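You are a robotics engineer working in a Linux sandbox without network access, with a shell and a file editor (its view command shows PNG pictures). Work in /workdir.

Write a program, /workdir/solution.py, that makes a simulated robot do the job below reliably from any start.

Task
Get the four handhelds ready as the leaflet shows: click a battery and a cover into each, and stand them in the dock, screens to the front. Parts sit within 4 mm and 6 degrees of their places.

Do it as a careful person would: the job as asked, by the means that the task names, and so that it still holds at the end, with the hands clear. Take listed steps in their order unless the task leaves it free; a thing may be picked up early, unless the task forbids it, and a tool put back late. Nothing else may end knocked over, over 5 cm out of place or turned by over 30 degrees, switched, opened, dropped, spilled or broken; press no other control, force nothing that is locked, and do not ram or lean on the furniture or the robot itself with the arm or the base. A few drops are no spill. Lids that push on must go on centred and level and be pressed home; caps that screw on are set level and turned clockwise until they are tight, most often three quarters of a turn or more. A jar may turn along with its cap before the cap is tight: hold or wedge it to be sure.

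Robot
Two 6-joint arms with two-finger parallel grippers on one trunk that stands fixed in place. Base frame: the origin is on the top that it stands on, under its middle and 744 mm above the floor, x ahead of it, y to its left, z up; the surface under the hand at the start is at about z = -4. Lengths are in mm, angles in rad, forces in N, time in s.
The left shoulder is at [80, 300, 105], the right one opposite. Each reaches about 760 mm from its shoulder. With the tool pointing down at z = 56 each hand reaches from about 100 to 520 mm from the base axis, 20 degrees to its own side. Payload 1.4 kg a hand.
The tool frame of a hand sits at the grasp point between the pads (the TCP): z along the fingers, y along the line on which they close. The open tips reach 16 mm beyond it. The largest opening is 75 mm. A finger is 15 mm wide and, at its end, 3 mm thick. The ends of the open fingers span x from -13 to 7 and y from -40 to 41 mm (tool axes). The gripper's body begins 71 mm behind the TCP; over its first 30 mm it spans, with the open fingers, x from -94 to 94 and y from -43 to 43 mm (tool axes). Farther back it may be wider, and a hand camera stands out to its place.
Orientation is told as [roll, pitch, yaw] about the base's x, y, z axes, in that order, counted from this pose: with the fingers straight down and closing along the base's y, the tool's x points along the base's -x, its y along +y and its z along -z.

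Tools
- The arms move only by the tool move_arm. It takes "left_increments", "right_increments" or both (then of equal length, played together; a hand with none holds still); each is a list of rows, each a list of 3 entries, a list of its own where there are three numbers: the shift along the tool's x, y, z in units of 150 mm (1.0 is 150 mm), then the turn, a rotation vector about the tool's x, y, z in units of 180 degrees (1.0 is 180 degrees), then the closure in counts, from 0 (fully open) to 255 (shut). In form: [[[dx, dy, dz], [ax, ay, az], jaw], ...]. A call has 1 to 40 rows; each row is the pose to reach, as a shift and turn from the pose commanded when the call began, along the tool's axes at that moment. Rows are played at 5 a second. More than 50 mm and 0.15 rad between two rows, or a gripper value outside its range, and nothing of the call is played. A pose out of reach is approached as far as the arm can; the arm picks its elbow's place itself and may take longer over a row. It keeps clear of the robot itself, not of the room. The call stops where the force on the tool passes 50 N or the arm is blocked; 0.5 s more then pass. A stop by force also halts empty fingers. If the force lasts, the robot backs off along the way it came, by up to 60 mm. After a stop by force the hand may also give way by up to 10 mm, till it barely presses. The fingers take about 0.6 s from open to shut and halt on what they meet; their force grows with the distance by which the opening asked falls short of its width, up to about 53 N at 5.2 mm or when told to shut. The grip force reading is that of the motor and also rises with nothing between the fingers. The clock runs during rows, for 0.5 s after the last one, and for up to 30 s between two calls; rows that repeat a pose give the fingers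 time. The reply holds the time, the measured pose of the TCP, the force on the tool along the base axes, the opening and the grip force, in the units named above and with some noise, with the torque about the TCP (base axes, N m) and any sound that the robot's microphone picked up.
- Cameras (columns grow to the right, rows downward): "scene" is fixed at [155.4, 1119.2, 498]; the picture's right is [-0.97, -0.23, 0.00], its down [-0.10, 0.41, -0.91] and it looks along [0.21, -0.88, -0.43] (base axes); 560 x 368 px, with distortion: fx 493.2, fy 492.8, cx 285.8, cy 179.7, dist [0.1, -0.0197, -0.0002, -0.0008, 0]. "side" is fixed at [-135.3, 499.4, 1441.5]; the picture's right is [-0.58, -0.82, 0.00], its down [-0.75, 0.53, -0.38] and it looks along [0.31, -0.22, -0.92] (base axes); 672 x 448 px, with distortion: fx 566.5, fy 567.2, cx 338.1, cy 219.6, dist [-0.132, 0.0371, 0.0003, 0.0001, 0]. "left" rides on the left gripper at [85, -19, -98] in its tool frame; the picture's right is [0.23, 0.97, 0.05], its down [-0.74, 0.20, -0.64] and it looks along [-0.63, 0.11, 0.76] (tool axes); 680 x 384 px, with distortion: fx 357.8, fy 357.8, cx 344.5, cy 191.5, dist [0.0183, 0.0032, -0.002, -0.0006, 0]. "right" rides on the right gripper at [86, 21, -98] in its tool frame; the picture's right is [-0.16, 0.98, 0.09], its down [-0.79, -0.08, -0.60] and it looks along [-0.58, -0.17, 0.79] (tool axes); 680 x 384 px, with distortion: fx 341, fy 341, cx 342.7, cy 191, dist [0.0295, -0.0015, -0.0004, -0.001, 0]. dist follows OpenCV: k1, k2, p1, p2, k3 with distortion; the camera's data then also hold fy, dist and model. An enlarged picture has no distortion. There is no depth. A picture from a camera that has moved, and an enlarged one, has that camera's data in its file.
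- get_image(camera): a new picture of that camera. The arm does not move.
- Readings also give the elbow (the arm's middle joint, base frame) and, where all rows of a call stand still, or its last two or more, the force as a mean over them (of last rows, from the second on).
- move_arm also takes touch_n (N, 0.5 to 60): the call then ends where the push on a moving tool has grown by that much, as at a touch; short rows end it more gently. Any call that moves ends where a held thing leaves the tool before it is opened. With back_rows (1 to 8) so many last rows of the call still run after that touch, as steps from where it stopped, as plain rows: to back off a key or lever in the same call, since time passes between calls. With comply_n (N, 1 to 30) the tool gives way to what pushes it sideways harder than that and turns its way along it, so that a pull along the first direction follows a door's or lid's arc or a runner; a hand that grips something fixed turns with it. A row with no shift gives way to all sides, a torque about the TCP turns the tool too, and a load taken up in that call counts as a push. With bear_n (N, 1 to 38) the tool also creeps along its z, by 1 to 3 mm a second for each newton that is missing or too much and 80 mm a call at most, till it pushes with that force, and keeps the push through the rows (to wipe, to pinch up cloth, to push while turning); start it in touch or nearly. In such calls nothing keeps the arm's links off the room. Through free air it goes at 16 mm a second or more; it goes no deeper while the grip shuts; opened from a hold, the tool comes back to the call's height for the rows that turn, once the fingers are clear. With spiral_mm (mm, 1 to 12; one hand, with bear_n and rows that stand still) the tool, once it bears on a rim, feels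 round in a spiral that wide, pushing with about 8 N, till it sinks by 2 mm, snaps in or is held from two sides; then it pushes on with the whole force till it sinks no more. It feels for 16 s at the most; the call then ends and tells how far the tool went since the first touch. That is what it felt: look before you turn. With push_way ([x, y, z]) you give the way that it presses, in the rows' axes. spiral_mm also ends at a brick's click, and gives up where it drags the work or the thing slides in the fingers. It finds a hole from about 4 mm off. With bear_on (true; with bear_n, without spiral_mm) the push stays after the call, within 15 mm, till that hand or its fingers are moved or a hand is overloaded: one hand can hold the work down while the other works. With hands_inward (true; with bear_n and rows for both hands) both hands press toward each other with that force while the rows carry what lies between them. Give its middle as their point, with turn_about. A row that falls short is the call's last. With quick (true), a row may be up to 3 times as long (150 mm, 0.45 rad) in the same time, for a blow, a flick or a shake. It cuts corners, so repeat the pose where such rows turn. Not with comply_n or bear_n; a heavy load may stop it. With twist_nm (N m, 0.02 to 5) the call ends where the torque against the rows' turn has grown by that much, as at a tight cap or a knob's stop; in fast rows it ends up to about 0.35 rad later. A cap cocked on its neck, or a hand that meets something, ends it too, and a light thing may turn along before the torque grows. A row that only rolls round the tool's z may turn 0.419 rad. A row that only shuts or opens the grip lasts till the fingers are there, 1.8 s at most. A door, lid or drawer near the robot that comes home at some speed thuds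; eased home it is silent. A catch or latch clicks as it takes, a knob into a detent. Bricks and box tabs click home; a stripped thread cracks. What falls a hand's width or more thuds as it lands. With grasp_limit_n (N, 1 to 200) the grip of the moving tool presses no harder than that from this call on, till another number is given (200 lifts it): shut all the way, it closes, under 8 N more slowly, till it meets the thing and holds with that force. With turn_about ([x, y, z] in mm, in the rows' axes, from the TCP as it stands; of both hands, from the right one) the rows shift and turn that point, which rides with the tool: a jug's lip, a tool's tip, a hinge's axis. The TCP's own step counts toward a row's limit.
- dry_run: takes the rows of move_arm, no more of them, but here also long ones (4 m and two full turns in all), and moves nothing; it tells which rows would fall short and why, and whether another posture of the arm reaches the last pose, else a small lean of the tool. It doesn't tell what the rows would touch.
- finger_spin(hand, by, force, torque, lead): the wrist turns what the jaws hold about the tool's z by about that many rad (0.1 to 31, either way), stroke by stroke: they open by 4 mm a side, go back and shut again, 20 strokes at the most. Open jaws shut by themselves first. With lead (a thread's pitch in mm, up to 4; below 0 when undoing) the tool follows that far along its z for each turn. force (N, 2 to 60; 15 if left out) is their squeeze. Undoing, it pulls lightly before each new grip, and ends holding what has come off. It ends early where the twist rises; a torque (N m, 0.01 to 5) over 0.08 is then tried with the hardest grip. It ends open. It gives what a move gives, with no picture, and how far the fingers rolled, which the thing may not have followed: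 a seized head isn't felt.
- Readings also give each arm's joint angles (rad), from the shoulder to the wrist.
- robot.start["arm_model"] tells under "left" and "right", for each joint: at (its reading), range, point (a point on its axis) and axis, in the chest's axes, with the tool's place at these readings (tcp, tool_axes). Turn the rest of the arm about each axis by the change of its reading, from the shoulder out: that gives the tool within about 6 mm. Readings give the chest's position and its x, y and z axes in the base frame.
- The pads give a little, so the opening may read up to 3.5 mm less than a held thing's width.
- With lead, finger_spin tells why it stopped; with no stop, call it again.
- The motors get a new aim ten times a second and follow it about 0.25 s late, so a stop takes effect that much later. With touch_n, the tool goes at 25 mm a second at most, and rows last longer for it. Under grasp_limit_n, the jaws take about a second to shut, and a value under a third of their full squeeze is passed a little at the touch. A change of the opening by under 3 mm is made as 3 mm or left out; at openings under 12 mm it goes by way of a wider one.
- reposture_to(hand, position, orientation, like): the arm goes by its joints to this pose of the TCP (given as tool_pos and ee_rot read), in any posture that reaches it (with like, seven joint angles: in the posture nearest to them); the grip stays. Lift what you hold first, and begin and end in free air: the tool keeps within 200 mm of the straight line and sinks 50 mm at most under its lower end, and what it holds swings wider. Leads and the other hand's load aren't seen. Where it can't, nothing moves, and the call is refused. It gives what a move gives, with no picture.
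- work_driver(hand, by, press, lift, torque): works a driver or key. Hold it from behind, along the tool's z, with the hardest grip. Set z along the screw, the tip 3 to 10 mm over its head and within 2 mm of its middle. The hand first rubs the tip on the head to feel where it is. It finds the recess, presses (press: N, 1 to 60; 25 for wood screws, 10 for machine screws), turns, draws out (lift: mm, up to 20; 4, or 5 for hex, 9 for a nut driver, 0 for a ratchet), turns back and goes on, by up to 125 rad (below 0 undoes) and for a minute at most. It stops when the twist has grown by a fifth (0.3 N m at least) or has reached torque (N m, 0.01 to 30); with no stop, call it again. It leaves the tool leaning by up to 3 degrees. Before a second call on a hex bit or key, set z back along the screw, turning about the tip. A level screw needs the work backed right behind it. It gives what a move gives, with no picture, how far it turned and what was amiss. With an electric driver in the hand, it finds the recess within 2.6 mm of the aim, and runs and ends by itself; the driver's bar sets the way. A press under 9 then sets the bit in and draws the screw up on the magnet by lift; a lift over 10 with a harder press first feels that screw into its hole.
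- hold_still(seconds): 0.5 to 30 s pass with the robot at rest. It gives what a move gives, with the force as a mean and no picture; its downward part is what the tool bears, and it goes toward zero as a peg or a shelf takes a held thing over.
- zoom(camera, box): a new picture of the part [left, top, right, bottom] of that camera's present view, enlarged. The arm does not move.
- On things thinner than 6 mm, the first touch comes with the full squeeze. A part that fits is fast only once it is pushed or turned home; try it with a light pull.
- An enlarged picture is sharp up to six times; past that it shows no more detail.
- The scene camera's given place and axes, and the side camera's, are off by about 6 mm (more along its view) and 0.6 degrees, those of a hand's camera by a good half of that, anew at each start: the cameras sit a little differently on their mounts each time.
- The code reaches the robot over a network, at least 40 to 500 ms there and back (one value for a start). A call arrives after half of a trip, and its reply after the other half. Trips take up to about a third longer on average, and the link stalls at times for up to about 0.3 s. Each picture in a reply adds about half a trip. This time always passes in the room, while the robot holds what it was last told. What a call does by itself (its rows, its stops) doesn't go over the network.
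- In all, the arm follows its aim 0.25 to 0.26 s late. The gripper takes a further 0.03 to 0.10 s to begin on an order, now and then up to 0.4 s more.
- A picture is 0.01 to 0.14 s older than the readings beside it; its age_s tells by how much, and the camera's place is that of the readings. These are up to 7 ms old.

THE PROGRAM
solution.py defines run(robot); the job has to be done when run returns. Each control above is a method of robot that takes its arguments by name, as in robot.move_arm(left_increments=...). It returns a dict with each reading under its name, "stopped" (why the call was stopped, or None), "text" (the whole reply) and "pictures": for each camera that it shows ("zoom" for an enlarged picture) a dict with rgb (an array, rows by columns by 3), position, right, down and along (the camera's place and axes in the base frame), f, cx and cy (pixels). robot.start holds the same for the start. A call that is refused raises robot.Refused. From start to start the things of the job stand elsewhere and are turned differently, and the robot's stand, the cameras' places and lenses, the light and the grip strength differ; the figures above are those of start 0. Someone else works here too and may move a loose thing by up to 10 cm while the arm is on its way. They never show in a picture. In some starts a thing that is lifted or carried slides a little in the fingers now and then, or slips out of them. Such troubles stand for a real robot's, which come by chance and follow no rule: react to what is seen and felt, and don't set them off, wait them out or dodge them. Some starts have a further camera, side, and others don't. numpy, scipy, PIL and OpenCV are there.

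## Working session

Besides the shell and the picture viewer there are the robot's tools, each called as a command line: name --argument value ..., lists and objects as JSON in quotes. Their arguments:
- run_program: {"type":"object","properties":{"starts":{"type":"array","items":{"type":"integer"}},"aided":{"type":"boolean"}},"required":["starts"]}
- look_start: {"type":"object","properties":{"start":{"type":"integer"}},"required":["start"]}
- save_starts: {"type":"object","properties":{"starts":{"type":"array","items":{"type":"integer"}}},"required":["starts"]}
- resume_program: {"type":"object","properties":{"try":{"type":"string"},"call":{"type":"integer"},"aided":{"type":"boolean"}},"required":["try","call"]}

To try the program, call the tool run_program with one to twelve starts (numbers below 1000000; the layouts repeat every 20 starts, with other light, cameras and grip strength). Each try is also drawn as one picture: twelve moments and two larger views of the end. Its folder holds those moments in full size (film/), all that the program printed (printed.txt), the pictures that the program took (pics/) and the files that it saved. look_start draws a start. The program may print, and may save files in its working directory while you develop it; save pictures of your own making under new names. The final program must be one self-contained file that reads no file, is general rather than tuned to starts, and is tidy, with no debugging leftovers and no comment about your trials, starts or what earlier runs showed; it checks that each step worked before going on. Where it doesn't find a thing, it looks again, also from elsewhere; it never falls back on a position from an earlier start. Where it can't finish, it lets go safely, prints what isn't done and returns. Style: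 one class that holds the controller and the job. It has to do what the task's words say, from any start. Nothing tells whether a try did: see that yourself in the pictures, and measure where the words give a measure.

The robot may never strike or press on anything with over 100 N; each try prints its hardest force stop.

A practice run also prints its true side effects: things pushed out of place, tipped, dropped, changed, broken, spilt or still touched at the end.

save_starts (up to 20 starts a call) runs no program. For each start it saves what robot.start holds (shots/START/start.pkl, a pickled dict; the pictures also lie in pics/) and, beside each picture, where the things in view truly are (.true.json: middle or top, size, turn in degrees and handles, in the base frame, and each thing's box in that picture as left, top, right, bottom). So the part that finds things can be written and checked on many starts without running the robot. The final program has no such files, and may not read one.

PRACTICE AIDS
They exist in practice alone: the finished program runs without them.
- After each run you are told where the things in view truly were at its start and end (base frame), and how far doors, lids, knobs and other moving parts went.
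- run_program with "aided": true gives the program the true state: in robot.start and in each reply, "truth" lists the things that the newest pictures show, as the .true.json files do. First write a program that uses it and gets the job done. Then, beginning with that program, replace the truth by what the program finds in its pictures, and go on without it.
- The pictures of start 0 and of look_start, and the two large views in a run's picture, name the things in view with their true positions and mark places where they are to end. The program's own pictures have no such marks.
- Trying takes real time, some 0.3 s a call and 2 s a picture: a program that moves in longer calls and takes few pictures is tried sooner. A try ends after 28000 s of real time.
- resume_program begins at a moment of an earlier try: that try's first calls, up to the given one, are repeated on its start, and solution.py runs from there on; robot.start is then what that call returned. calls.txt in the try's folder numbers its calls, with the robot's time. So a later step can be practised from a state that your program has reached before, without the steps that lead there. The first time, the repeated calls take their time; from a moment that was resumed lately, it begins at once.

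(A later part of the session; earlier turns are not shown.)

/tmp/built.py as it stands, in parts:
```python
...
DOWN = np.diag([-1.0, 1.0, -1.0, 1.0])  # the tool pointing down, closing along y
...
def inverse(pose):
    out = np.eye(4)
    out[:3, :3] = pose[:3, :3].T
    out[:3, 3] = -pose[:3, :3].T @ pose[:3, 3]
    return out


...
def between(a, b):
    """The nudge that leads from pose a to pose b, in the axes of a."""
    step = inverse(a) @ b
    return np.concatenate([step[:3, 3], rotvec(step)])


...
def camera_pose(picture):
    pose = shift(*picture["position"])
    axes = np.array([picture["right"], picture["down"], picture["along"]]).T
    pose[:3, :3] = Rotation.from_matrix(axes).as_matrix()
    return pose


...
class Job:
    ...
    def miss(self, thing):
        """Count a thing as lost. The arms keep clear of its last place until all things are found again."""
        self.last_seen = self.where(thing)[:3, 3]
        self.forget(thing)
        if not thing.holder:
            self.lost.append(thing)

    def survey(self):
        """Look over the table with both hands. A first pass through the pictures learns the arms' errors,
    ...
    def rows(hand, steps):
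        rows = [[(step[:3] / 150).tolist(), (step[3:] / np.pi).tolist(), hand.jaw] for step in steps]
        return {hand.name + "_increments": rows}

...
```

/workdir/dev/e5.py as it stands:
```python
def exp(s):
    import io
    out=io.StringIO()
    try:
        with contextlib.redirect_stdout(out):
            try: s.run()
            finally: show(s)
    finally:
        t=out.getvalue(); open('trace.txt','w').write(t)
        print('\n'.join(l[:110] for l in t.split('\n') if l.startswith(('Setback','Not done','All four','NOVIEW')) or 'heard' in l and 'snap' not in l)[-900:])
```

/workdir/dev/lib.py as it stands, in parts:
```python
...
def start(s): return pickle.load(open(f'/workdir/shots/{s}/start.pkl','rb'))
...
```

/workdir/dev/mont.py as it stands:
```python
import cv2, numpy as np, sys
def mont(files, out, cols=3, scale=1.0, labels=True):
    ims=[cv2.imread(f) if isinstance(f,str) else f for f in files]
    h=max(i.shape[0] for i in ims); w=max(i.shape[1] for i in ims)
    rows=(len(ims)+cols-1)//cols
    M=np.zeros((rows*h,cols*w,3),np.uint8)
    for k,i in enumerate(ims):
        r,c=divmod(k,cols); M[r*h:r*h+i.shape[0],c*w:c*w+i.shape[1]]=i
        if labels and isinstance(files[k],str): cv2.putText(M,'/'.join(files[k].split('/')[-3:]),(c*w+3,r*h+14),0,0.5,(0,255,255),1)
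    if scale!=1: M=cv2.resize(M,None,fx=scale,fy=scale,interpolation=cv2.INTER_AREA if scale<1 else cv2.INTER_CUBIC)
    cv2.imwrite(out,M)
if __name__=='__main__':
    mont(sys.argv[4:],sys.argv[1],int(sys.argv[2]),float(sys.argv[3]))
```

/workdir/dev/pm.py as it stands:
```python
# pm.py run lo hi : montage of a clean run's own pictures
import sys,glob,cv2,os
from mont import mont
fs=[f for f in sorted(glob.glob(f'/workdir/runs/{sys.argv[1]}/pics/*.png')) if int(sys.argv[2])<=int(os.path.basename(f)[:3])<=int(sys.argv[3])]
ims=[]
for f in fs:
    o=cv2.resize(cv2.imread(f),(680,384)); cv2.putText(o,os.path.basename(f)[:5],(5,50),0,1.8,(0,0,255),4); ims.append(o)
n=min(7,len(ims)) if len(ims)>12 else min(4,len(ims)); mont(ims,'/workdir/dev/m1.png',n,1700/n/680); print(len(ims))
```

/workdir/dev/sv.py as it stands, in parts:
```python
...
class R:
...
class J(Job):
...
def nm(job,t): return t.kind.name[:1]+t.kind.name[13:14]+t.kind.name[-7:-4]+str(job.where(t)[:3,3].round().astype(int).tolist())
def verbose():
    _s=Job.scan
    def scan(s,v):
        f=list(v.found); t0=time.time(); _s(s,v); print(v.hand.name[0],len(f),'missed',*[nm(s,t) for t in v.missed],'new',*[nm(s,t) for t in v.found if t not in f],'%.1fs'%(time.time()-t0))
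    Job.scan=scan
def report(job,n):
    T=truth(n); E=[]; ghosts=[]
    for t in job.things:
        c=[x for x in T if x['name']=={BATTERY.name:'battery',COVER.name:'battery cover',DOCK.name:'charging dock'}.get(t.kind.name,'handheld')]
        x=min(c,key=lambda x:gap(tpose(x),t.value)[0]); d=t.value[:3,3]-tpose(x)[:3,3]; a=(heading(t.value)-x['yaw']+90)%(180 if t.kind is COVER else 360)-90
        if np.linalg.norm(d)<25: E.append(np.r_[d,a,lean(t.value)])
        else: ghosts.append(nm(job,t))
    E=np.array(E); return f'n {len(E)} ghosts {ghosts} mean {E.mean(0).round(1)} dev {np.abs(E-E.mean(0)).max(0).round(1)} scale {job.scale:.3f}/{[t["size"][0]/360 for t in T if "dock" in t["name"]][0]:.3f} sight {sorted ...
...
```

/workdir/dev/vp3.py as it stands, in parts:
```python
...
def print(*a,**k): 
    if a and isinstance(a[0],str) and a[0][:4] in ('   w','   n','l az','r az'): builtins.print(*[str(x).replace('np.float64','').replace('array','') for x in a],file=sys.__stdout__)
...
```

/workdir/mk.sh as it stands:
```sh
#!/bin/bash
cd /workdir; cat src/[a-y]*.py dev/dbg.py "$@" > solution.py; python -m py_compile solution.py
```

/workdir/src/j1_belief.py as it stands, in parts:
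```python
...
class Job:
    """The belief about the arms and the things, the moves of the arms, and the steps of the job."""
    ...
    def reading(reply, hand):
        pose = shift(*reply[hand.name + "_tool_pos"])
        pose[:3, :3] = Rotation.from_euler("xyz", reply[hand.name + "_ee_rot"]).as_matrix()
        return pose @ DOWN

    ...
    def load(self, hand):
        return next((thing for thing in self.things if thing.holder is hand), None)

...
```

View /workdir/dev/m1.png

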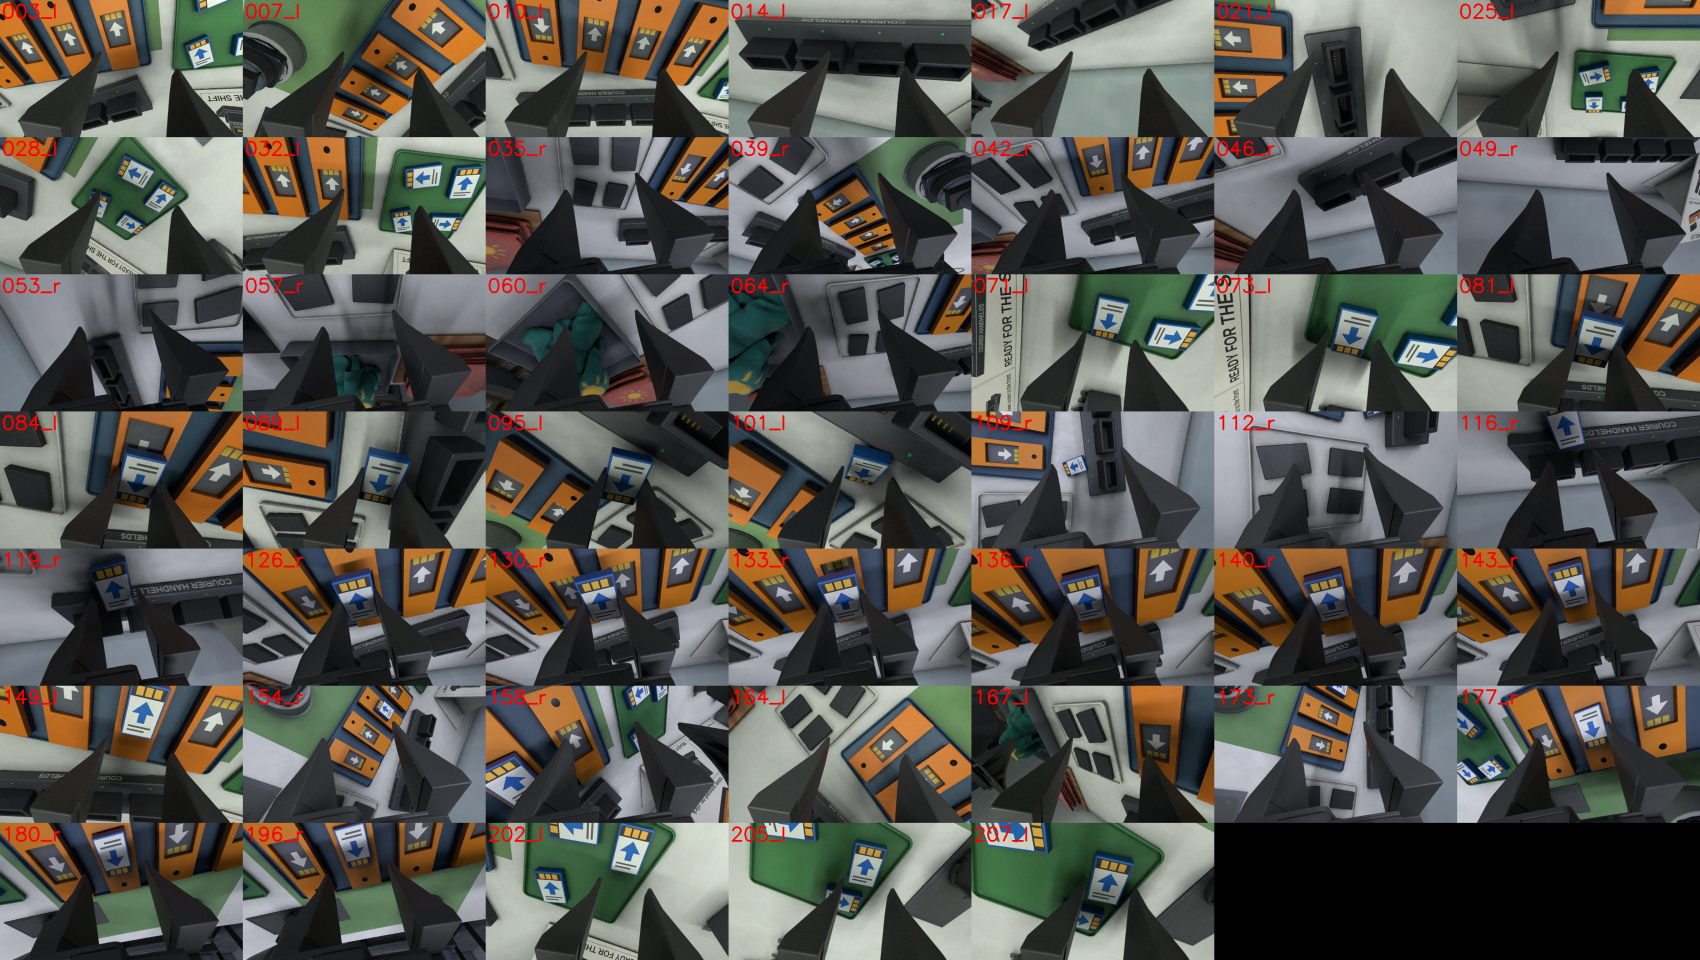

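```bash
cd /workdir && ./mk.sh dev/e5.py && sed -n 805,892p old/solution_033.py
```

```text
        """How a thing or a camera moves in the room with each of the unknowns."""
        rows, hand = np.zeros((6, len(self.cov))), body.holder
        rows[:, body.slot] = adjoint(self.where(body))
        if hand:
            _, points, axes = chain(hand.arm, hand.q + hand.bias.value)
            base = rows[:, hand.base.slot] = adjoint(hand.base.value)
            rows[:, hand.bias.slot] = rows[:, hand.play.slot] = base @ np.c_[np.cross(points, axes), axes].T
            rows[:, hand.flange.slot] = adjoint(self.tool(hand))
        return rows

    def new_thing(self, kind, pose):
        """A thing is fresh until it is seen at its place, and a handheld firm once its last part has clicked."""
        return self.unknown(pose, spread(100, 30), kind=kind, holder=None, fresh=True, firm=False, wedged=False,
                            sightings=0, leads=0)

    def put(self, thing, pose, holder, doubt):
        """Believe afresh that a thing is at a pose, held by a hand or by none."""
        thing.holder, thing.value = holder, inverse(self.tool(holder)) @ pose if holder else pose
        self.loosen(thing, doubt, 0.0)

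    def settle(self, thing):
        """Use that a thing lies level, and at the height of the trays' floors, where that agrees with its look."""
        pose, rows = thing.value, np.zeros((3, len(self.cov)))
        rows[:, thing.slot] = np.kron(np.eye(2), pose[:3, :3])[2:5]
        if self.observe(rows[1:], np.cross(pose[:3, 2], EYE[2])[:2] * pose[2, 2], np.eye(2) * 0.002 ** 2, 14):
            height = -4 if thing.kind is DOCK else thing.kind.half[2]
            rows[0, self.floor.slot], rows[0, self.size.slot] = -1, -height
            self.observe(rows[:1], self.floor.value + height * self.scale - thing.value[2, 3], 0.3 ** 2, 12)

    def solids(self, things, grow=0.0):
        """The boxes that things fill, in the room."""
        return [(self.where(thing) @ scaled(frame, self.scale), half * self.scale + grow)
                for thing in things for frame, half in thing.kind.solids]

    # ------------------------------------------------------------ looking

    def as_seen(self, view, pose):
        """A pose in the camera's axes, as far away as it would be for a thing of the model's size."""
        return scaled(inverse(self.where(view.hand.camera)) @ pose, 1 / self.scale)

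    def in_room(self, view, pose):
        return self.where(view.hand.camera) @ scaled(pose, self.scale)

    def screens(self, view, things):
        """The boxes by which things hide others in a view."""
        back = inverse(self.where(view.hand.camera))
        return [(scaled(back @ frame, 1 / self.scale), half / self.scale) for frame, half in self.solids(things)]

    def photograph(self, hand):
        """A new view, with a fit of the hand's own fingers, and then without the robot's parts."""
        view = make_view(self.robot.get_image(camera=hand.name)["pictures"][hand.name])
        view.hand, view.reply = hand, self.reply
        back = inverse(hand.camera.value)
        view.fingers = fit_shape(view, finger_shape(hand.opening, hand.camera.value[:3, 3]), back,
                                 spread((3, 3, 5), 0.2), FAR)
        for side, hull in itertools.product((1, -1), FINGER_HULLS):
            leave_out(view, apply(back, on_finger(hull, side, hand.opening)), 4)
        leave_out(view, apply(back, list(itertools.product((8, -90), (-62, 62), (-64, -100)))), 2)
        other, back = self.other(hand), inverse(self.where(hand.camera))
        balls, free = self.balls(other, other.q, other.opening), view.free.copy()
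        for middle, radius in sorted(zip(apply(back, balls[:, :3]), balls[:, 3] + 4), key=lambda b: b[1] - b[0][2]):
            if middle[2] > max(radius + 6, 0.4 * np.linalg.norm(middle)):
                pixels = view.f * radius * np.linalg.norm(middle) / middle[2] ** 2
                cv2.circle(free, [int(p) for p in project(view, middle)], int(pixels), middle[2] - radius, -1)
        view.free = np.minimum(view.free, free)
        return view

    def absorb_fingers(self, view):
        """Learn from the fingers' outline how the camera sits on the hand."""
        camera, fit = view.hand.camera, view.fingers
        if fit.score > 0.8:
            rows = np.zeros((3, len(self.cov)))
            rows[:, camera.slot] = -adjoint(camera.value)[:3]
            self.observe(rows, (camera.value @ fit.pose)[:3, 3], fit.noise[:3, :3] + 0.3 ** 2 * EYE, 25)

    def sight(self, view, thing):
        """How the pose of a thing in a view changes with each of the unknowns."""
        pose = self.where(thing)
        rows = adjoint(inverse(pose)) @ (self.motion(thing) - self.motion(view.hand.camera))
        rows[:3, self.size.slot] = inverse(self.as_seen(view, pose))[:3, 3:]
        rows[:3] /= self.scale
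        return rows

    def absorb(self, view, thing, fit, sure):
        """Take in the fit of a thing; where a sure one doesn't agree with the belief, the thing has moved."""
        def agrees():
            miss = between(self.as_seen(view, self.where(thing)), fit.pose)
            return self.observe(self.sight(view, thing), miss, fit.noise + MODEL_NOISE, 35)
```

run_program --starts '[861346,654328,713461]' --aided true

```text
start 861346: the program ran to its end; ended at 776 s after 544 calls; force stops 0; side effects: none; picture: runs/036_start861346/film.png
truly, at the start (base frame, mm): charging dock middle [410.0, 54.0, 29.0], turned -77.0 degrees; handheld middle [213.0, 201.0, 13.0], turned 90.0 degrees; handheld middle [213.0, 116.0, 13.0], turned 90.0 degrees; handheld middle [213.0, 31.0, 13.0], turned 90.0 degrees; handheld middle [213.0, -54.0, 13.0], turned -87.0 degrees; battery middle [199.0, 418.0, 9.0], turned 98.0 degrees; battery cover middle [214.0, -184.0, 8.0], turned -75.0 degrees; battery middle [193.0, 351.0, 9.0], turned -169.0 degrees; battery cover middle [218.0, -258.0, 8.0], turned 101.0 degrees; battery middle [285.0, 417.0, 9.0], turned 3.0 degrees; battery cover middle [315.0, -175.0, 8.0], turned 91.0 degrees; battery middle [288.0, 336.0, 9.0], turned 107.0 degrees; battery cover middle [322.0, -248.0, 8.0], turned -93.0 degrees; cover tray middle [267.0, -219.0, 3.0], turned -87.0 degrees; folded orange t-shirt middle [544.0, -464.0, 58.0], turned -90.0 degrees; folded orange t-shirt middle [545.0, -469.0, 37.0], turned -88.0 degrees
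truly, at the end (base frame, mm): charging dock middle [410.0, 54.0, 29.0], turned -77.0 degrees; handheld middle [412.0, 98.0, 98.0], turned 103.0 degrees; handheld middle [450.0, -67.0, 98.0], turned 103.0 degrees; handheld middle [392.0, 180.0, 98.0], turned 103.0 degrees; handheld middle [430.0, 16.0, 98.0], turned 103.0 degrees; battery middle [403.0, 182.0, 96.0], turned 103.0 degrees; battery cover middle [428.0, 101.0, 95.0], turned -77.0 degrees; battery middle [461.0, -65.0, 96.0], turned 103.0 degrees; battery cover middle [446.0, 19.0, 95.0], turned -77.0 degrees; battery middle [440.0, 18.0, 96.0], turned 103.0 degrees; battery cover middle [408.0, 183.0, 95.0], turned 103.0 degrees; battery middle [423.0, 100.0, 96.0], turned 103.0 degrees; battery cover middle [466.0, -63.0, 95.0], turned 103.0 degrees; battery tray middle [245.0, 375.0, 3.0], turned -94.0 degrees; teal t-shirt middle [263.0, -486.0, 38.0], its own corners (two of the hem, then the upper outer ends) [[250.0, -452.0, 4.0], [237.0, -476.0, 4.0], [281.0, -559.0, 3.0], [195.0, -388.0, 3.0]], the middle of its top edge [291.0, -432.0, 5.0], 19% lying open; returns basket middle [258.0, -481.0, 20.0], turned -90.0 degrees
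All four handhelds stand in the dock.

start 654328: the program ran to its end; ended at 886 s after 556 calls; force stops 0; side effects: none; picture: runs/036_start654328/film.png
truly, at the start (base frame, mm): charging dock middle [469.0, 51.0, 22.0], turned -104.0 degrees; handheld middle [341.0, 238.0, 7.0], turned 73.0 degrees; handheld middle [323.0, 145.0, 7.0], turned 77.0 degrees; handheld middle [294.0, 70.0, 7.0], turned -92.0 degrees; handheld middle [275.0, -6.0, 7.0], turned -90.0 degrees; battery middle [335.0, 413.0, 4.0], turned 49.0 degrees; battery cover middle [274.0, -161.0, 3.0], turned -138.0 degrees; battery middle [310.0, 349.0, 4.0], turned 7.0 degrees; battery cover middle [254.0, -259.0, 3.0], turned -80.0 degrees; battery middle [406.0, 398.0, 4.0], turned -172.0 degrees; battery cover middle [350.0, -179.0, 3.0], turned -23.0 degrees; battery middle [384.0, 325.0, 4.0], turned -83.0 degrees; battery cover middle [349.0, -277.0, 3.0], turned 79.0 degrees; battery tray middle [364.0, 375.0, -2.0], turned -110.0 degrees; cover tray middle [308.0, -216.0, -1.0], turned -103.0 degrees; handheld tray middle [304.0, 109.0, -2.0], turned -104.0 degrees
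truly, at the end (base frame, mm): charging dock middle [469.0, 51.0, 22.0], turned -104.0 degrees; handheld middle [470.0, 10.0, 87.0], turned 76.0 degrees; handheld middle [451.0, -67.0, 87.0], turned 76.0 degrees; handheld middle [489.0, 86.0, 87.0], turned 76.0 degrees; handheld middle [508.0, 163.0, 87.0], turned 76.0 degrees; battery middle [461.0, -70.0, 85.0], turned 75.0 degrees; battery cover middle [485.0, 6.0, 84.0], turned 76.0 degrees; battery middle [518.0, 161.0, 85.0], turned 76.0 degrees; battery cover middle [523.0, 160.0, 84.0], turned 76.0 degrees; battery middle [499.0, 84.0, 85.0], turned 76.0 degrees; battery cover middle [466.0, -71.0, 84.0], turned 76.0 degrees; battery middle [480.0, 7.0, 85.0], turned 76.0 degrees; battery cover middle [504.0, 83.0, 84.0], turned -104.0 degrees; teal t-shirt middle [273.0, -484.0, 33.0], its own corners (two of the hem, then the upper outer ends) [[265.0, -448.0, -1.0], [249.0, -470.0, -1.0], [283.0, -558.0, -2.0], [217.0, -378.0, -2.0]], the middle of its top edge [307.0, -433.0, 0.0], 19% lying open; returns basket middle [269.0, -477.0, 15.0], turned -96.0 degrees; battery tray middle [363.0, 375.0, -2.0], turned -110.0 degrees
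All four handhelds stand in the dock.

start 713461: the program ran to its end; ended at 725 s after 571 calls; force stops 0; side effects: none; picture: runs/036_start713461/film.png
truly, at the start (base frame, mm): charging dock middle [481.0, 155.0, 23.0], turned -96.0 degrees; handheld middle [284.0, 241.0, 9.0], turned 92.0 degrees; handheld middle [278.0, 175.0, 9.0], turned 93.0 degrees; handheld middle [281.0, 94.0, 9.0], turned 93.0 degrees; handheld middle [285.0, 12.0, 9.0], turned -73.0 degrees; battery middle [222.0, 457.0, 5.0], turned 24.0 degrees; battery cover middle [254.0, -124.0, 3.0], turned 72.0 degrees; battery middle [254.0, 386.0, 5.0], turned 70.0 degrees; battery cover middle [266.0, -205.0, 3.0], turned -179.0 degrees; battery middle [306.0, 473.0, 5.0], turned -79.0 degrees; battery cover middle [347.0, -134.0, 3.0], turned 0.0 degrees; battery middle [322.0, 416.0, 5.0], turned 115.0 degrees; battery cover middle [347.0, -207.0, 3.0], turned 91.0 degrees; teal t-shirt middle [305.0, -428.0, 34.0], its own corners (two of the hem, then the upper outer ends) [[292.0, -394.0, 0.0], [278.0, -418.0, 0.0], [324.0, -501.0, -1.0], [235.0, -331.0, -1.0]], the middle of its top edge [332.0, -374.0, 2.0], 19% lying open; returns basket middle [299.0, -423.0, 18.0], turned -89.0 degrees; cover tray middle [292.0, -168.0, -1.0], turned -90.0 degrees
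truly, at the end (base frame, mm): charging dock middle [480.0, 155.0, 23.0], turned -96.0 degrees; handheld middle [494.0, 193.0, 87.0], turned 84.0 degrees; handheld middle [479.0, 37.0, 87.0], turned 84.0 degrees; handheld middle [488.0, 115.0, 87.0], turned 84.0 degrees; handheld middle [503.0, 271.0, 87.0], turned 84.0 degrees; battery middle [504.0, 192.0, 85.0], turned 84.0 degrees; battery cover middle [509.0, 191.0, 84.0], turned 84.0 degrees; battery middle [498.0, 114.0, 85.0], turned 84.0 degrees; battery cover middle [518.0, 269.0, 84.0], turned -96.0 degrees; battery middle [513.0, 270.0, 85.0], turned 84.0 degrees; battery cover middle [494.0, 36.0, 84.0], turned 84.0 degrees; battery middle [489.0, 36.0, 85.0], turned 84.0 degrees; battery cover middle [503.0, 113.0, 84.0], turned 84.0 degrees; teal t-shirt middle [305.0, -428.0, 34.0], its own corners (two of the hem, then the upper outer ends) [[292.0, -394.0, 0.0], [278.0, -418.0, 0.0], [324.0, -501.0, -1.0], [235.0, -331.0, -1.0]], the middle of its top edge [332.0, -374.0, 2.0], 19% lying open; battery tray middle [272.0, 432.0, 0.0], turned -73.0 degrees; returns basket middle [299.0, -423.0, 18.0], turned -89.0 degrees
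Setback: the right hand was held up.
Setback: the left hand was held up.
All four handhelds stand in the dock.
```

```bash
cd /workdir/dev && cat lib.py sv.py vw.py; cat ../runs/035_start861346/pics/003_left.json; echo; cat ../runs/036_start861346/pics/003_left.json; echo; head -12 ../runs/036_start861346/trace.txt | cut -c1-150
```

```text
import pickle, json, glob, sys, os, time
_src=''.join(open(f).read() for f in sorted(glob.glob('/workdir/src/*.py')))
open('/tmp/built.py','w').write(_src); exec(compile(_src,'/tmp/built.py','exec'))
np.set_printoptions(precision=2,suppress=True,linewidth=200)
sys.path.insert(0,'/workdir/dev')
from mont import mont
def heading(pose):
    return math.degrees(math.atan2(pose[1, 0], pose[0, 0]))


def start(s): return pickle.load(open(f'/workdir/shots/{s}/start.pkl','rb'))
def truth(s):
    T={}
    for f in glob.glob(f'/workdir/shots/{s%20}/pics/*.true.json')+glob.glob(f'/workdir/shots/{s%20+20}/pics/*.true.json'):
        for t in json.load(open(f))['things']:
            if not any(k[0]==t['name'] and abs(k[1][0]-t['centre'][0])+abs(k[1][1]-t['centre'][1])<30 for k in T): T[(t['name'],tuple(t['centre']))]=t
    return list(T.values())
def tpose(t):
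    T=lying(*t['centre'],t['yaw'])
    if t['name']=='charging dock': T[2,3]=t['foot_top_z'][0]
    return T
def draw(view,items,k=2,gamma=.7):
    o=cv2.resize(np.clip(view.colour[...,:3],0,255).astype(np.uint8)[...,::-1],None,fx=k,fy=k,interpolation=cv2.INTER_CUBIC)
    o=(255*(o/255.)**gamma).astype(np.uint8)
    cs,_=cv2.findContours(cv2.resize((view.free>1000).astype(np.uint8),None,fx=k,fy=k,interpolation=0),cv2.RETR_LIST,1); cv2.drawContours(o,cs,-1,(255,0,255),1)
    for it in items:
        sh,T=it[:2]; i,P,px,n,w=edges_in(view,sh,T,it[3] if len(it)>3 else ())
        for p in px: cv2.circle(o,tuple(np.rint(((p+.5)*k-.5)*16).astype(int)),12,(0,255,0),-1,cv2.LINE_AA,4)
        if len(it)>2 and len(px): cv2.putText(o,it[2],tuple((px.mean(0)*k).astype(int)),0,0.5,(255,255,0),2)
    return o
def show(job):
    for t in sorted(job.things,key=lambda t:t.kind.name):
        P=job.where(t); print('   ',t.kind.name,P[:3,3].round(1),round(heading(P),1),round(lean(P),1),np.sqrt(np.diag(job.cov)[t.slot])[:3].round(1))
# sv.py name.. : survey from logged pictures
from lib import *
class R:
    class Refused(Exception): pass
    def __init__(s,st,log): s.start=st; s.L=log; s.k=0; s.log=[]
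    def get_image(s,camera): s.k+=1; s.log=[0]*s.k; return s.L[s.k-1][2]
class J(Job):
    def travel(s,h,g):
        r=s.robot
        while r.L[r.k][0]!='get_image':
            if 'left_tool_pos' in r.L[r.k][2]: s.note(r.L[r.k][2])
            r.k+=1
def nm(job,t): return t.kind.name[:1]+t.kind.name[13:14]+t.kind.name[-7:-4]+str(job.where(t)[:3,3].round().astype(int).tolist())
def verbose():
    _s=Job.scan
    def scan(s,v):
        f=list(v.found); t0=time.time(); _s(s,v); print(v.hand.name[0],len(f),'missed',*[nm(s,t) for t in v.missed],'new',*[nm(s,t) for t in v.found if t not in f],'%.1fs'%(time.time()-t0))
    Job.scan=scan
def report(job,n):
    T=truth(n); E=[]; ghosts=[]
    for t in job.things:
        c=[x for x in T if x['name']=={BATTERY.name:'battery',COVER.name:'battery cover',DOCK.name:'charging dock'}.get(t.kind.name,'handheld')]
        x=min(c,key=lambda x:gap(tpose(x),t.value)[0]); d=t.value[:3,3]-tpose(x)[:3,3]; a=(heading(t.value)-x['yaw']+90)%(180 if t.kind is COVER else 360)-90
        if np.linalg.norm(d)<25: E.append(np.r_[d,a,lean(t.value)])
        else: ghosts.append(nm(job,t))
    E=np.array(E); return f'n {len(E)} ghosts {ghosts} mean {E.mean(0).round(1)} dev {np.abs(E-E.mean(0)).max(0).round(1)} scale {job.scale:.3f}/{[t["size"][0]/360 for t in T if "dock" in t["name"]][0]:.3f} sight {sorted(t.sightings for t in job.things)[:3]} leads {job.of_kind(DOCK)[0].leads}'
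if __name__=='__main__':
    if '+v' in sys.argv: verbose()
    for a in sys.argv[1:]:
        if a[0]=='+': continue
        st,log=pickle.load(open(f'/workdir/surveys/{a}.pkl','rb')); job=J(R(st,log)); t0=time.time(); job.survey()
        print(a,'%.0fs'%(time.time()-t0),report(job,int(a.split('start')[1])))
# vw.py run idx... : pictures with the belief before each
from lib import *
K={k.name:k for k in (BATTERY,COVER,EMPTY,LOADED,CLOSED,DOCK)}; K['empty handheld']=EMPTY
def loadlog(run):
    f=glob.glob(f'/workdir/runs/{run}*/log.pkl'); return pickle.load(open(sorted(f,key=len)[0],'rb'))
if __name__=='__main__':
    st,log=loadlog(sys.argv[1]); ims=[]; ids=[i for i,l in enumerate(log) if l[0]=='get_image']
    a=[x for x in sys.argv[2:] if x[0]!='+']; raw='+raw' in sys.argv
    for i in a:
        i=int(i); i=ids[i] if i<0 else max(j for j in ids if j<i)
        n,kw,r,snap=log[i]; sn=pickle.loads(snap); v=make_view(r['pictures'][kw['camera']])
        o=draw(v,[] if raw else [(K[k].shape,scaled(inverse(sn['cams'][kw['camera']])@P,1/sn['scale'])) for k,P,h in sn['things']]); cv2.putText(o,f'{i+1} {kw["camera"]}',(5,25),0,.9,(0,0,255),2); ims.append(o)
    mont(ims,'/workdir/dev/m1.png',2 if len(ims)>1 else 1,0.55 if len(ims)>1 else 1)
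{"position": [143.4, 237.3, 235.5], "right": [0.2282, 0.9701, -0.083], "down": [0.7852, -0.1329, 0.6048], "along": [0.5756, -0.2032, -0.792], "f": 377.9, "cx": 342.3, "cy": 192.3, "fy": 379.5, "dist": [0.0475, -0.0131, 0.0016, -0.0009, 0], "model": "radial", "age_s": 0.098}
{"position": [143.5, 237.5, 235.3], "right": [0.2282, 0.9701, -0.0827], "down": [0.7862, -0.1334, 0.6034], "along": [0.5743, -0.2027, -0.7931], "f": 377.9, "cx": 342.3, "cy": 192.3, "fy": 379.5, "dist": [0.0475, -0.0131, 0.0016, -0.0009, 0], "model": "radial", "age_s": 0.088}
   #54 missed emptH[197, -54, 21]
#54 t65 PICK L batt[269, 416, 20] g(90,0,y-5)
#64 t108 INSERT batt[269, 418, 65] emptH[197, -54, 22]  0
   misfit [ 1.44 11.45  0.49]
   #73 l F [ 3.6 -4.1  7.5] z 50.9 op 36.0
#78 t125 PRESS batt[196, -54, 41] emptH[197, -54, 22] 
   #88 r F [ 1.6 -0.9 11.1] z 58.2 op 14.0
   #89 r F [ 3.8 -1.1 22.2] z 57.2 op 14.0
   #90 r F [ 3.3 -1.8 27.6] z 55.1 op 14.0
   #91 r F [ 4.3 -1.2 28.2] z 53.5 op 14.0
   #92 r F [ 4.2 -0.2 29. ] z 52.6 op 14.0
   #93 r F [ 3.4 -0.6 28.3] z 50.1 op 14.0 heard: snap
```

```bash
cd /workdir/dev && cat > mksv.py <<'EOF'
# mksv.py run.. : make surveys/<run>.pkl from a clean run's saved pictures
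from lib import *
import copy
def pic(f):
    d=json.load(open(f[:-4]+'.json')); d['rgb']=cv2.imread(f)[...,::-1].copy(); return d
def getstart(n):
    f=glob.glob(f'/workdir/runs/*_start{n}/log.pkl')
    return start(n) if os.path.exists(f'/workdir/shots/{n}/start.pkl') else pickle.load(open(f[-1],'rb'))[0]
for run in sys.argv[1:]:
    n=int(run.split('start')[1]); st=dict(getstart(n)); H={h:SimpleNamespace(name=h) for h in('left','right')}
    M={h:inverse(Job.reading(st,H[h]))@camera_pose(st['pictures'][h]) for h in H}
    r={k:v for k,v in st.items() if k not in('pictures','truth')}; log=[]
    for f in [f for f in sorted(glob.glob(f'/workdir/runs/{run}/pics/*.png')) if '/000_' not in f][:18]:
        h=f[:-4].split('_')[-1]; p=pic(f); T=camera_pose(p)@inverse(M[h])@DOWN; r=dict(r)
        r[h+'_tool_pos']=T[:3,3].tolist(); r[h+'_ee_rot']=Rotation.from_matrix(T[:3,:3]).as_euler('xyz').tolist()
        log+=[('move_arm',{},r,None),('get_image',{'camera':h},{'pictures':{h:p}},None)]
    st['pictures']={h:st['pictures'][h] for h in H}
    pickle.dump((st,log),open(f'/workdir/surveys/{run}.pkl','wb'))
EOF
export OMP_NUM_THREADS=1 OPENBLAS_NUM_THREADS=1; nproc; ls ../surveys | wc -l; python mksv.py 035_start861346 035_start654328 035_start713461 && (python sv.py 035_start861346 +v > /tmp/a.txt & python sv.py 035_start654328 035_start713461 > /tmp/b.txt; wait; cut -c1-260 /tmp/a.txt /tmp/b.txt)
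```

```text
1
43
l 0 missed new hobat[204, 206, 16] hobat[201, 122, 16] hobat[198, 39, 16] bbat[284, 336, 12] 2.1s
l 3 missed new hobat[201, -53, 20] 1.8s
l 5 missed new 1.9s
l 0 missed new d[396, 54, 4] 1.6s
l 1 missed new 0.8s
l 3 missed new 1.1s
l 2 missed new bbat[269, 417, 18] 1.2s
l 3 missed new bbat[177, 351, 17] bbat[183, 418, 17] 1.2s
l 8 missed new 1.1s
r 1 missed hobat[196, -54, 19] new hobat[222, -53, 20] cc[323, -175, 14] cc[330, -248, 15] 2.1s
r 2 missed hobat[194, 30, 20] new hobat[222, 31, 20] cc[223, -184, 15] 2.3s
r 5 missed new hobat[223, 117, 21] cc[228, -258, 15] 1.3s
r 2 missed new 0.8s
r 1 missed new 0.7s
r 4 missed new 0.9s
r 2 missed new 0.9s
r 3 missed new 1.3s
r 4 missed new 1.4s
l 0 missed new hobat[197, 32, 22] hobat[196, 201, 23] hobat[197, 116, 23] bbat[270, 336, 19] 1.4s
l 3 missed new hobat[195, -50, 23] 1.7s
l 5 missed new 1.8s
l 0 missed new d[397, 55, 7] 1.5s
l 1 missed new 0.7s
l 3 missed new 1.0s
l 2 missed new bbat[270, 416, 19] 1.0s
l 3 missed new bbat[178, 351, 18] bbat[184, 417, 18] 1.1s
l 8 missed new 1.1s
r 1 missed hobat[200, -55, 22] new hobat[221, -54, 22] cc[324, -175, 17] cc[331, -248, 17] 2.0s
r 4 missed new cc[222, -184, 17] 1.8s
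r 6 missed new cc[223, -259, 17] 1.1s
r 2 missed new 0.8s
r 1 missed new 0.7s
r 4 missed new 1.0s
r 2 missed new 0.9s
r 3 missed new 1.3s
r 4 missed new 1.3s
035_start861346 52s n 13 ghosts [] mean [-3.  -0.2 10.2  0.2  0.1] dev [13.8  0.6  0.4  0.5  0.1] scale 0.993/0.994 sight [2, 2, 3] leads [   0. -200. -200.]
035_start654328 47s n 13 ghosts [] mean [-5.3  2.4  4.6  0.3  0.1] dev [1.2 0.9 0.6 0.7 0.1] scale 0.933/0.933 sight [1, 3, 3] leads [   0. -200. -200.]
035_start713461 52s n 13 ghosts [] mean [-10.9  -1.4   5.3  -0.    0.3] dev [0.5 0.6 1.4 0.6 2.1] scale 0.922/0.922 sight [2, 3, 4] leads [   0.   -200.   -169.69]
```

```bash
cd /workdir/dev && cat > sv3.py <<'EOF'
from sv import *
_a=Job.absorb; _o=Job.observe; LAST=[0]
def observe(s,rows,miss,noise,gate=np.inf):
    if gate==35: LAST.append((miss.copy(),miss@np.linalg.solve(rows@s.cov@rows.T+noise,miss),np.sqrt(np.diag(rows@s.cov@rows.T))))
    return _o(s,rows,miss,noise,gate)
def absorb(s,v,t,f,sure):
    LAST.clear(); fr=t.fresh; _a(s,v,t,f,sure)
    if v.hand.name=='right' and not fr and LAST:
        m,d,sg=LAST[0]; D=np.array([1,1,1,57.3,57.3,57.3])
        if d>15 or sg[:3].max()>3: print('    ',nm(s,t),'score %.2f sup %.0f sure %d'%(f.score,f.support,sure),'miss',(m*D).round(1),'d2 %.0f'%d,'sig',(sg*D).round(1))
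Job.observe=observe; Job.absorb=absorb; verbose()
for a in sys.argv[1:]:
    st,log=pickle.load(open(f'/workdir/surveys/{a}.pkl','rb')); job=J(R(st,log)); job.survey(); print(a,report(job,int(a.split('start')[1])))
    for h in job.hands: print(between(h.arm.foot,h.base.value)*[1,1,1,57.3,57.3,57.3],np.degrees(h.bias.value))
EOF
export OMP_NUM_THREADS=1 OPENBLAS_NUM_THREADS=1; python sv3.py 035_start861346 | grep -v '^l ' | cut -c1-200
```

```text
     hobat[198, 32, 21] score 0.80 sup 41 sure 0 miss [ 0.2 -2.1 -1.6  0.7 -0.4  0.3] d2 0 sig [17.1 25.4 15.2  3.3  3.1  3.1]
     d[395, 55, 6] score 0.58 sup 45 sure 0 miss [11.  17.1 11.4  0.3  1.9 -0.5] d2 642 sig [4.9 1.5 3.7 1.  0.7 1.2]
r 1 missed hobat[196, -54, 19] new hobat[222, -53, 20] cc[323, -175, 14] cc[330, -248, 15] 2.2s
     hobat[196, 116, 20] score 0.97 sup 81 sure 0 miss [  2.4 -24.8   5.2   0.3  -1.3   0. ] d2 79 sig [4.2 3.2 4.2 0.5 0.7 0.7]
     hobat[221, -54, 20] score 1.00 sup 96 sure 1 miss [-4.2 -4.2  1.9  0.3  1.2 -0.7] d2 5 sig [4.1 3.2 2.6 0.4 0.7 0.4]
     d[391, 53, 5] score 0.85 sup 75 sure 0 miss [ 6.6 26.4 -0.   0.  -0.5 -0.3] d2 774 sig [1.6 0.8 0.9 0.2 0.2 0.5]
r 2 missed hobat[194, 30, 20] new hobat[222, 31, 20] cc[223, -184, 15] 2.2s
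     d[419, 54, 6] score 0.92 sup 144 sure 1 miss [ 6.2 26.6  1.3  0.2  0.1 -0. ] d2 1237 sig [1.5 0.7 0.6 0.2 0.2 0.4]
r 5 missed new hobat[223, 117, 21] cc[228, -258, 15] 1.2s
r 2 missed new 0.8s
r 1 missed new 0.6s
r 4 missed new 0.9s
r 2 missed new 0.9s
r 3 missed new 1.3s
r 4 missed new 1.3s
     hobat[200, 30, 23] score 0.75 sup 46 sure 0 miss [-3.2 -2.7  1.9  0.1  0.4  0.2] d2 0 sig [17.7 26.5 15.2  3.3  3.1  3.1]
     d[397, 54, 8] score 0.93 sup 72 sure 0 miss [ 2.9 20.6 -1.9 -0.2  0.   0.2] d2 507 sig [5.2 1.2 3.9 1.  0.7 1.3]
r 1 missed hobat[200, -55, 22] new hobat[221, -54, 22] cc[324, -175, 17] cc[331, -248, 17] 1.9s
     hobat[222, 114, 23] score 0.97 sup 81 sure 1 miss [ -1.  -22.1  -0.9   0.5  -0.3   0.6] d2 58 sig [4.3 3.3 4.2 0.4 0.7 0.6]
     hobat[221, -54, 22] score 1.00 sup 96 sure 1 miss [ 0.3  1.9  0.2  0.2  0.3 -0.3] d2 1 sig [3.  3.  1.1 0.3 0.3 0.4]
     hobat[221, 30, 22] score 0.99 sup 100 sure 1 miss [  1.1 -21.7  -1.1  -0.1   0.    0.2] d2 750 sig [0.8 0.8 0.7 0.3 0.2 0.5]
     d[397, 53, 8] score 0.80 sup 70 sure 0 miss [ 4.9 18.   1.4 -0.1 -0.2 -0. ] d2 381 sig [1.6 0.8 0.6 0.2 0.2 0.5]
r 4 missed new cc[222, -184, 17] 1.8s
     d[414, 53, 8] score 0.92 sup 144 sure 1 miss [ 4.6 20.   0.9  0.   0.   0.1] d2 639 sig [1.6 0.8 0.5 0.2 0.1 0.4]
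r 6 missed new cc[223, -259, 17] 1.1s
r 2 missed new 0.8s
r 1 missed new 0.6s
r 4 missed new 0.9s
r 2 missed new 0.8s
r 3 missed new 1.2s
r 4 missed new 1.2s
035_start861346 n 13 ghosts [] mean [-3.  -0.2 10.2  0.2  0.1] dev [13.8  0.6  0.4  0.5  0.1] scale 0.993/0.994 sight [2, 2, 3] leads [   0. -200. -200.]
[ 1.69 -0.16  1.19  0.16 -1.28  0.05] [-0.    0.59 -0.21  4.12 -0.19 -0.23]
[17.21  0.33  1.99 -0.16 -0.42 -0.08] [-0.    0.36 -1.1   3.68 -0.45 -3.03]
```

```bash
cd /workdir && grep -B5 -A2 "held up" runs/036_start713461/trace.txt | cut -c1-170; grep -B5 -A2 "held up" runs/032_start118/trace.txt | cut -c1-170; cd dev; export OMP_NUM_THREADS=1 OPENBLAS_NUM_THREADS=1; python sv3.py 035_start654328 | cut -c1-200 | tail -32
```

```text
#387 t479 PICK L coveH[280, 243, 11] g(-90,0,y5)
#398 t494 LAY_DOWN coveH[282, 243, 56] [166, 60, 8, 0]
   #403 l F [-3.5 -0.9 25.7] z 26.4 op 49.6
#406 t505 PICK R coveH[162, 63, 12] g(90,0,y-5)
   #415 r F [-2.7  2.  24.1] z 35.4 op 59.5
Setback: the right hand was held up.
#416 t521 PICK L coveH[162, 63, 12] g(-90,0,y5)
   #425 l F [-1.1 -2.6 17. ] z 23.2 op 59.5
Setback: the left hand was held up.
#426 t537 PICK L coveH[273, 177, 11] g(-90,0,y5)
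#435 t548 HAND_OVER coveH[274, 176, 57] [319, 124, 161, 176] g(90,-35,y36)
#282 t360 INSERT cove[366, -192, 50] battH[252, 84, 9]  0
#293 t372 PRESS cove[253, 84, 25] battH[253, 84, 8] 
   #301 l F [ 1.7  1.2 13.8] z 45.9 op 14.7
   #302 l F [ 1.9  1.  21.3] z 44.3 op 14.7 heard: snap
#305 t388 PICK L cove[355, -116, 3] g(0,0,y0)
Setback: the left hand was held up.
   #310 l F [-5.4  7.1 -3. ] z 70.7 op 74.9
#310 t395 PICK L cove[356, -117, 3] g(180,20,y0)
     hobat[272, -5, 11] score 0.99 sup 46 sure 0 miss [-2.8  1.6  2.7 -0.1  0.6  0.1] d2 1 sig [4.5 3.1 3.1 0.4 0.6 0.3]
r 6 missed new 1.3s
r 7 missed new 1.1s
r 3 missed new 0.8s
r 1 missed new 0.6s
r 4 missed new 1.1s
r 2 missed new 1.0s
r 2 missed new 1.1s
r 4 missed new 1.0s
l 0 missed new hobat[337, 239, 12] hobat[319, 146, 12] bbat[402, 400, 8] bbat[306, 350, 9] 1.5s
l 1 missed new hobat[270, -3, 13] 2.0s
l 5 missed new hobat[287, 73, 13] 1.4s
l 2 missed new d[462, 53, -2] 1.8s
l 1 missed new 0.6s
l 4 missed new 1.1s
l 2 missed new bbat[328, 416, 8] 1.2s
l 4 missed new 1.1s
l 6 missed new bbat[378, 327, 8] 1.4s
     hobat[270, -6, 11] score 1.00 sup 97 sure 1 miss [-0.8  1.7 -0.8 -0.3  0.7  0.3] d2 0 sig [19.2 28.  15.3  3.3  3.1  3.1]
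r 3 missed new cc[250, -257, 7] cc[346, -177, 7] cc[270, -158, 7] cc[345, -274, 7] 1.2s
     hobat[270, -5, 12] score 1.00 sup 47 sure 0 miss [-0.1  0.6 -0.1 -0.1  0.3 -0.1] d2 0 sig [4.6 3.2 3.2 0.4 0.7 0.3]
r 6 missed new 1.5s
r 7 missed new 1.2s
r 3 missed new 0.8s
r 1 missed new 0.6s
r 4 missed new 1.1s
r 2 missed new 1.0s
r 2 missed new 1.1s
r 4 missed new 1.0s
035_start654328 n 13 ghosts [] mean [-5.3  2.4  4.6  0.3  0.1] dev [1.2 0.9 0.6 0.7 0.1] scale 0.933/0.933 sight [1, 3, 3] leads [   0. -200. -200.]
[ 4.99  3.45  0.59  0.08 -0.98  0.48] [-0.01  0.77  0.01  2.31 -1.72 -2.32]
[-4.04 -2.88 -0.37 -0.28 -0.68 -0.31] [-0.01  0.31 -0.43  0.25 -2.23  1.65]
```

save_starts --starts '[140,141,142,143,144,145,146,147,148,149,150,151,152,153,154,155,156,157,158,159]'

```text
shots/140: start.pkl, pics/000_scene.true.json, pics/000_right.true.json, pics/000_left.true.json, pics/000_side.true.json
shots/141: start.pkl, pics/000_scene.true.json, pics/000_right.true.json, pics/000_left.true.json, pics/000_side.true.json
shots/142: start.pkl, pics/000_scene.true.json, pics/000_right.true.json, pics/000_left.true.json, pics/000_side.true.json
shots/143: start.pkl, pics/000_scene.true.json, pics/000_right.true.json, pics/000_left.true.json, pics/000_side.true.json
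shots/144: start.pkl, pics/000_scene.true.json, pics/000_right.true.json, pics/000_left.true.json, pics/000_side.true.json
shots/145: start.pkl, pics/000_scene.true.json, pics/000_right.true.json, pics/000_left.true.json, pics/000_side.true.json
shots/146: start.pkl, pics/000_scene.true.json, pics/000_right.true.json, pics/000_left.true.json, pics/000_side.true.json
shots/147: start.pkl, pics/000_scene.true.json, pics/000_right.true.json, pics/000_left.true.json, pics/000_side.true.json
shots/148: start.pkl, pics/000_scene.true.json, pics/000_right.true.json, pics/000_left.true.json, pics/000_side.true.json
shots/149: start.pkl, pics/000_scene.true.json, pics/000_right.true.json, pics/000_left.true.json, pics/000_side.true.json
shots/150: start.pkl, pics/000_scene.true.json, pics/000_right.true.json, pics/000_left.true.json, pics/000_side.true.json
shots/151: start.pkl, pics/000_scene.true.json, pics/000_right.true.json, pics/000_left.true.json, pics/000_side.true.json
shots/152: start.pkl, pics/000_scene.true.json, pics/000_right.true.json, pics/000_left.true.json, pics/000_side.true.json
shots/153: start.pkl, pics/000_scene.true.json, pics/000_right.true.json, pics/000_left.true.json, pics/000_side.true.json
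shots/154: start.pkl, pics/000_scene.true.json, pics/000_right.true.json, pics/000_left.true.json, pics/000_side.true.json
shots/155: start.pkl, pics/000_scene.true.json, pics/000_right.true.json, pics/000_left.true.json, pics/000_side.true.json
shots/156: start.pkl, pics/000_scene.true.json, pics/000_right.true.json, pics/000_left.true.json, pics/000_side.true.json
shots/157: start.pkl, pics/000_scene.true.json, pics/000_right.true.json, pics/000_left.true.json, pics/000_side.true.json
shots/158: start.pkl, pics/000_scene.true.json, pics/000_right.true.json, pics/000_left.true.json, pics/000_side.true.json
shots/159: start.pkl, pics/000_scene.true.json, pics/000_right.true.json, pics/000_left.true.json, pics/000_side.true.json
```

```bash
cd /workdir/dev && ls ../runs/035_start654328/pics/*.png | xargs -n1 basename | sed 's/.png//;s/_left/l/;s/_right/r/' | tr '\n' ' '; python pm.py 035_start654328 66 345
```

```text
000l 000r 000_scene 000_side 003l 007l 010l 014l 018l 021l 026l 029l 033l 037r 040r 044r 047r 051r 054r 059r 062r 066r 073l 076l 085l 089l 093l 096l 100l 110l 114l 117l 124l 129l 132l 135l 139l 153l 157l 160l 168l 171l 175l 178l 181l 183l 189l 193l 198l 201l 204l 207l 217l 221l 223l 230l 233l 237l 240l 243l 247l 250l 261l 266r 269r 276r 282r 288l 290l 297l 302l 304l 307l 310l 313l 322l 327r 330r 337r 340r 342r 345r 348r 354l 362l 368r 371r 378r 380r 383r 386r 392l 400l 403l 405l 414l 417l 420l 424l 427l 430l 433l 440l 446r 449r 457r 460l 463l 469r 470l 475l 478r 482r 485r 487r 489r 493r 498l 502l 510l 513l 519l 522r 525r 531l 532r 538r 541l 545l 547l 549l 552l 557l 559l 566l 569r 573r 579l 580r 585r 589l 592l 596l 598l 600l 603l 608l 613r 617r 625r 628l 631l 636r 637l 643l 646r 650r 652r 654r 657r 662l 61
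```

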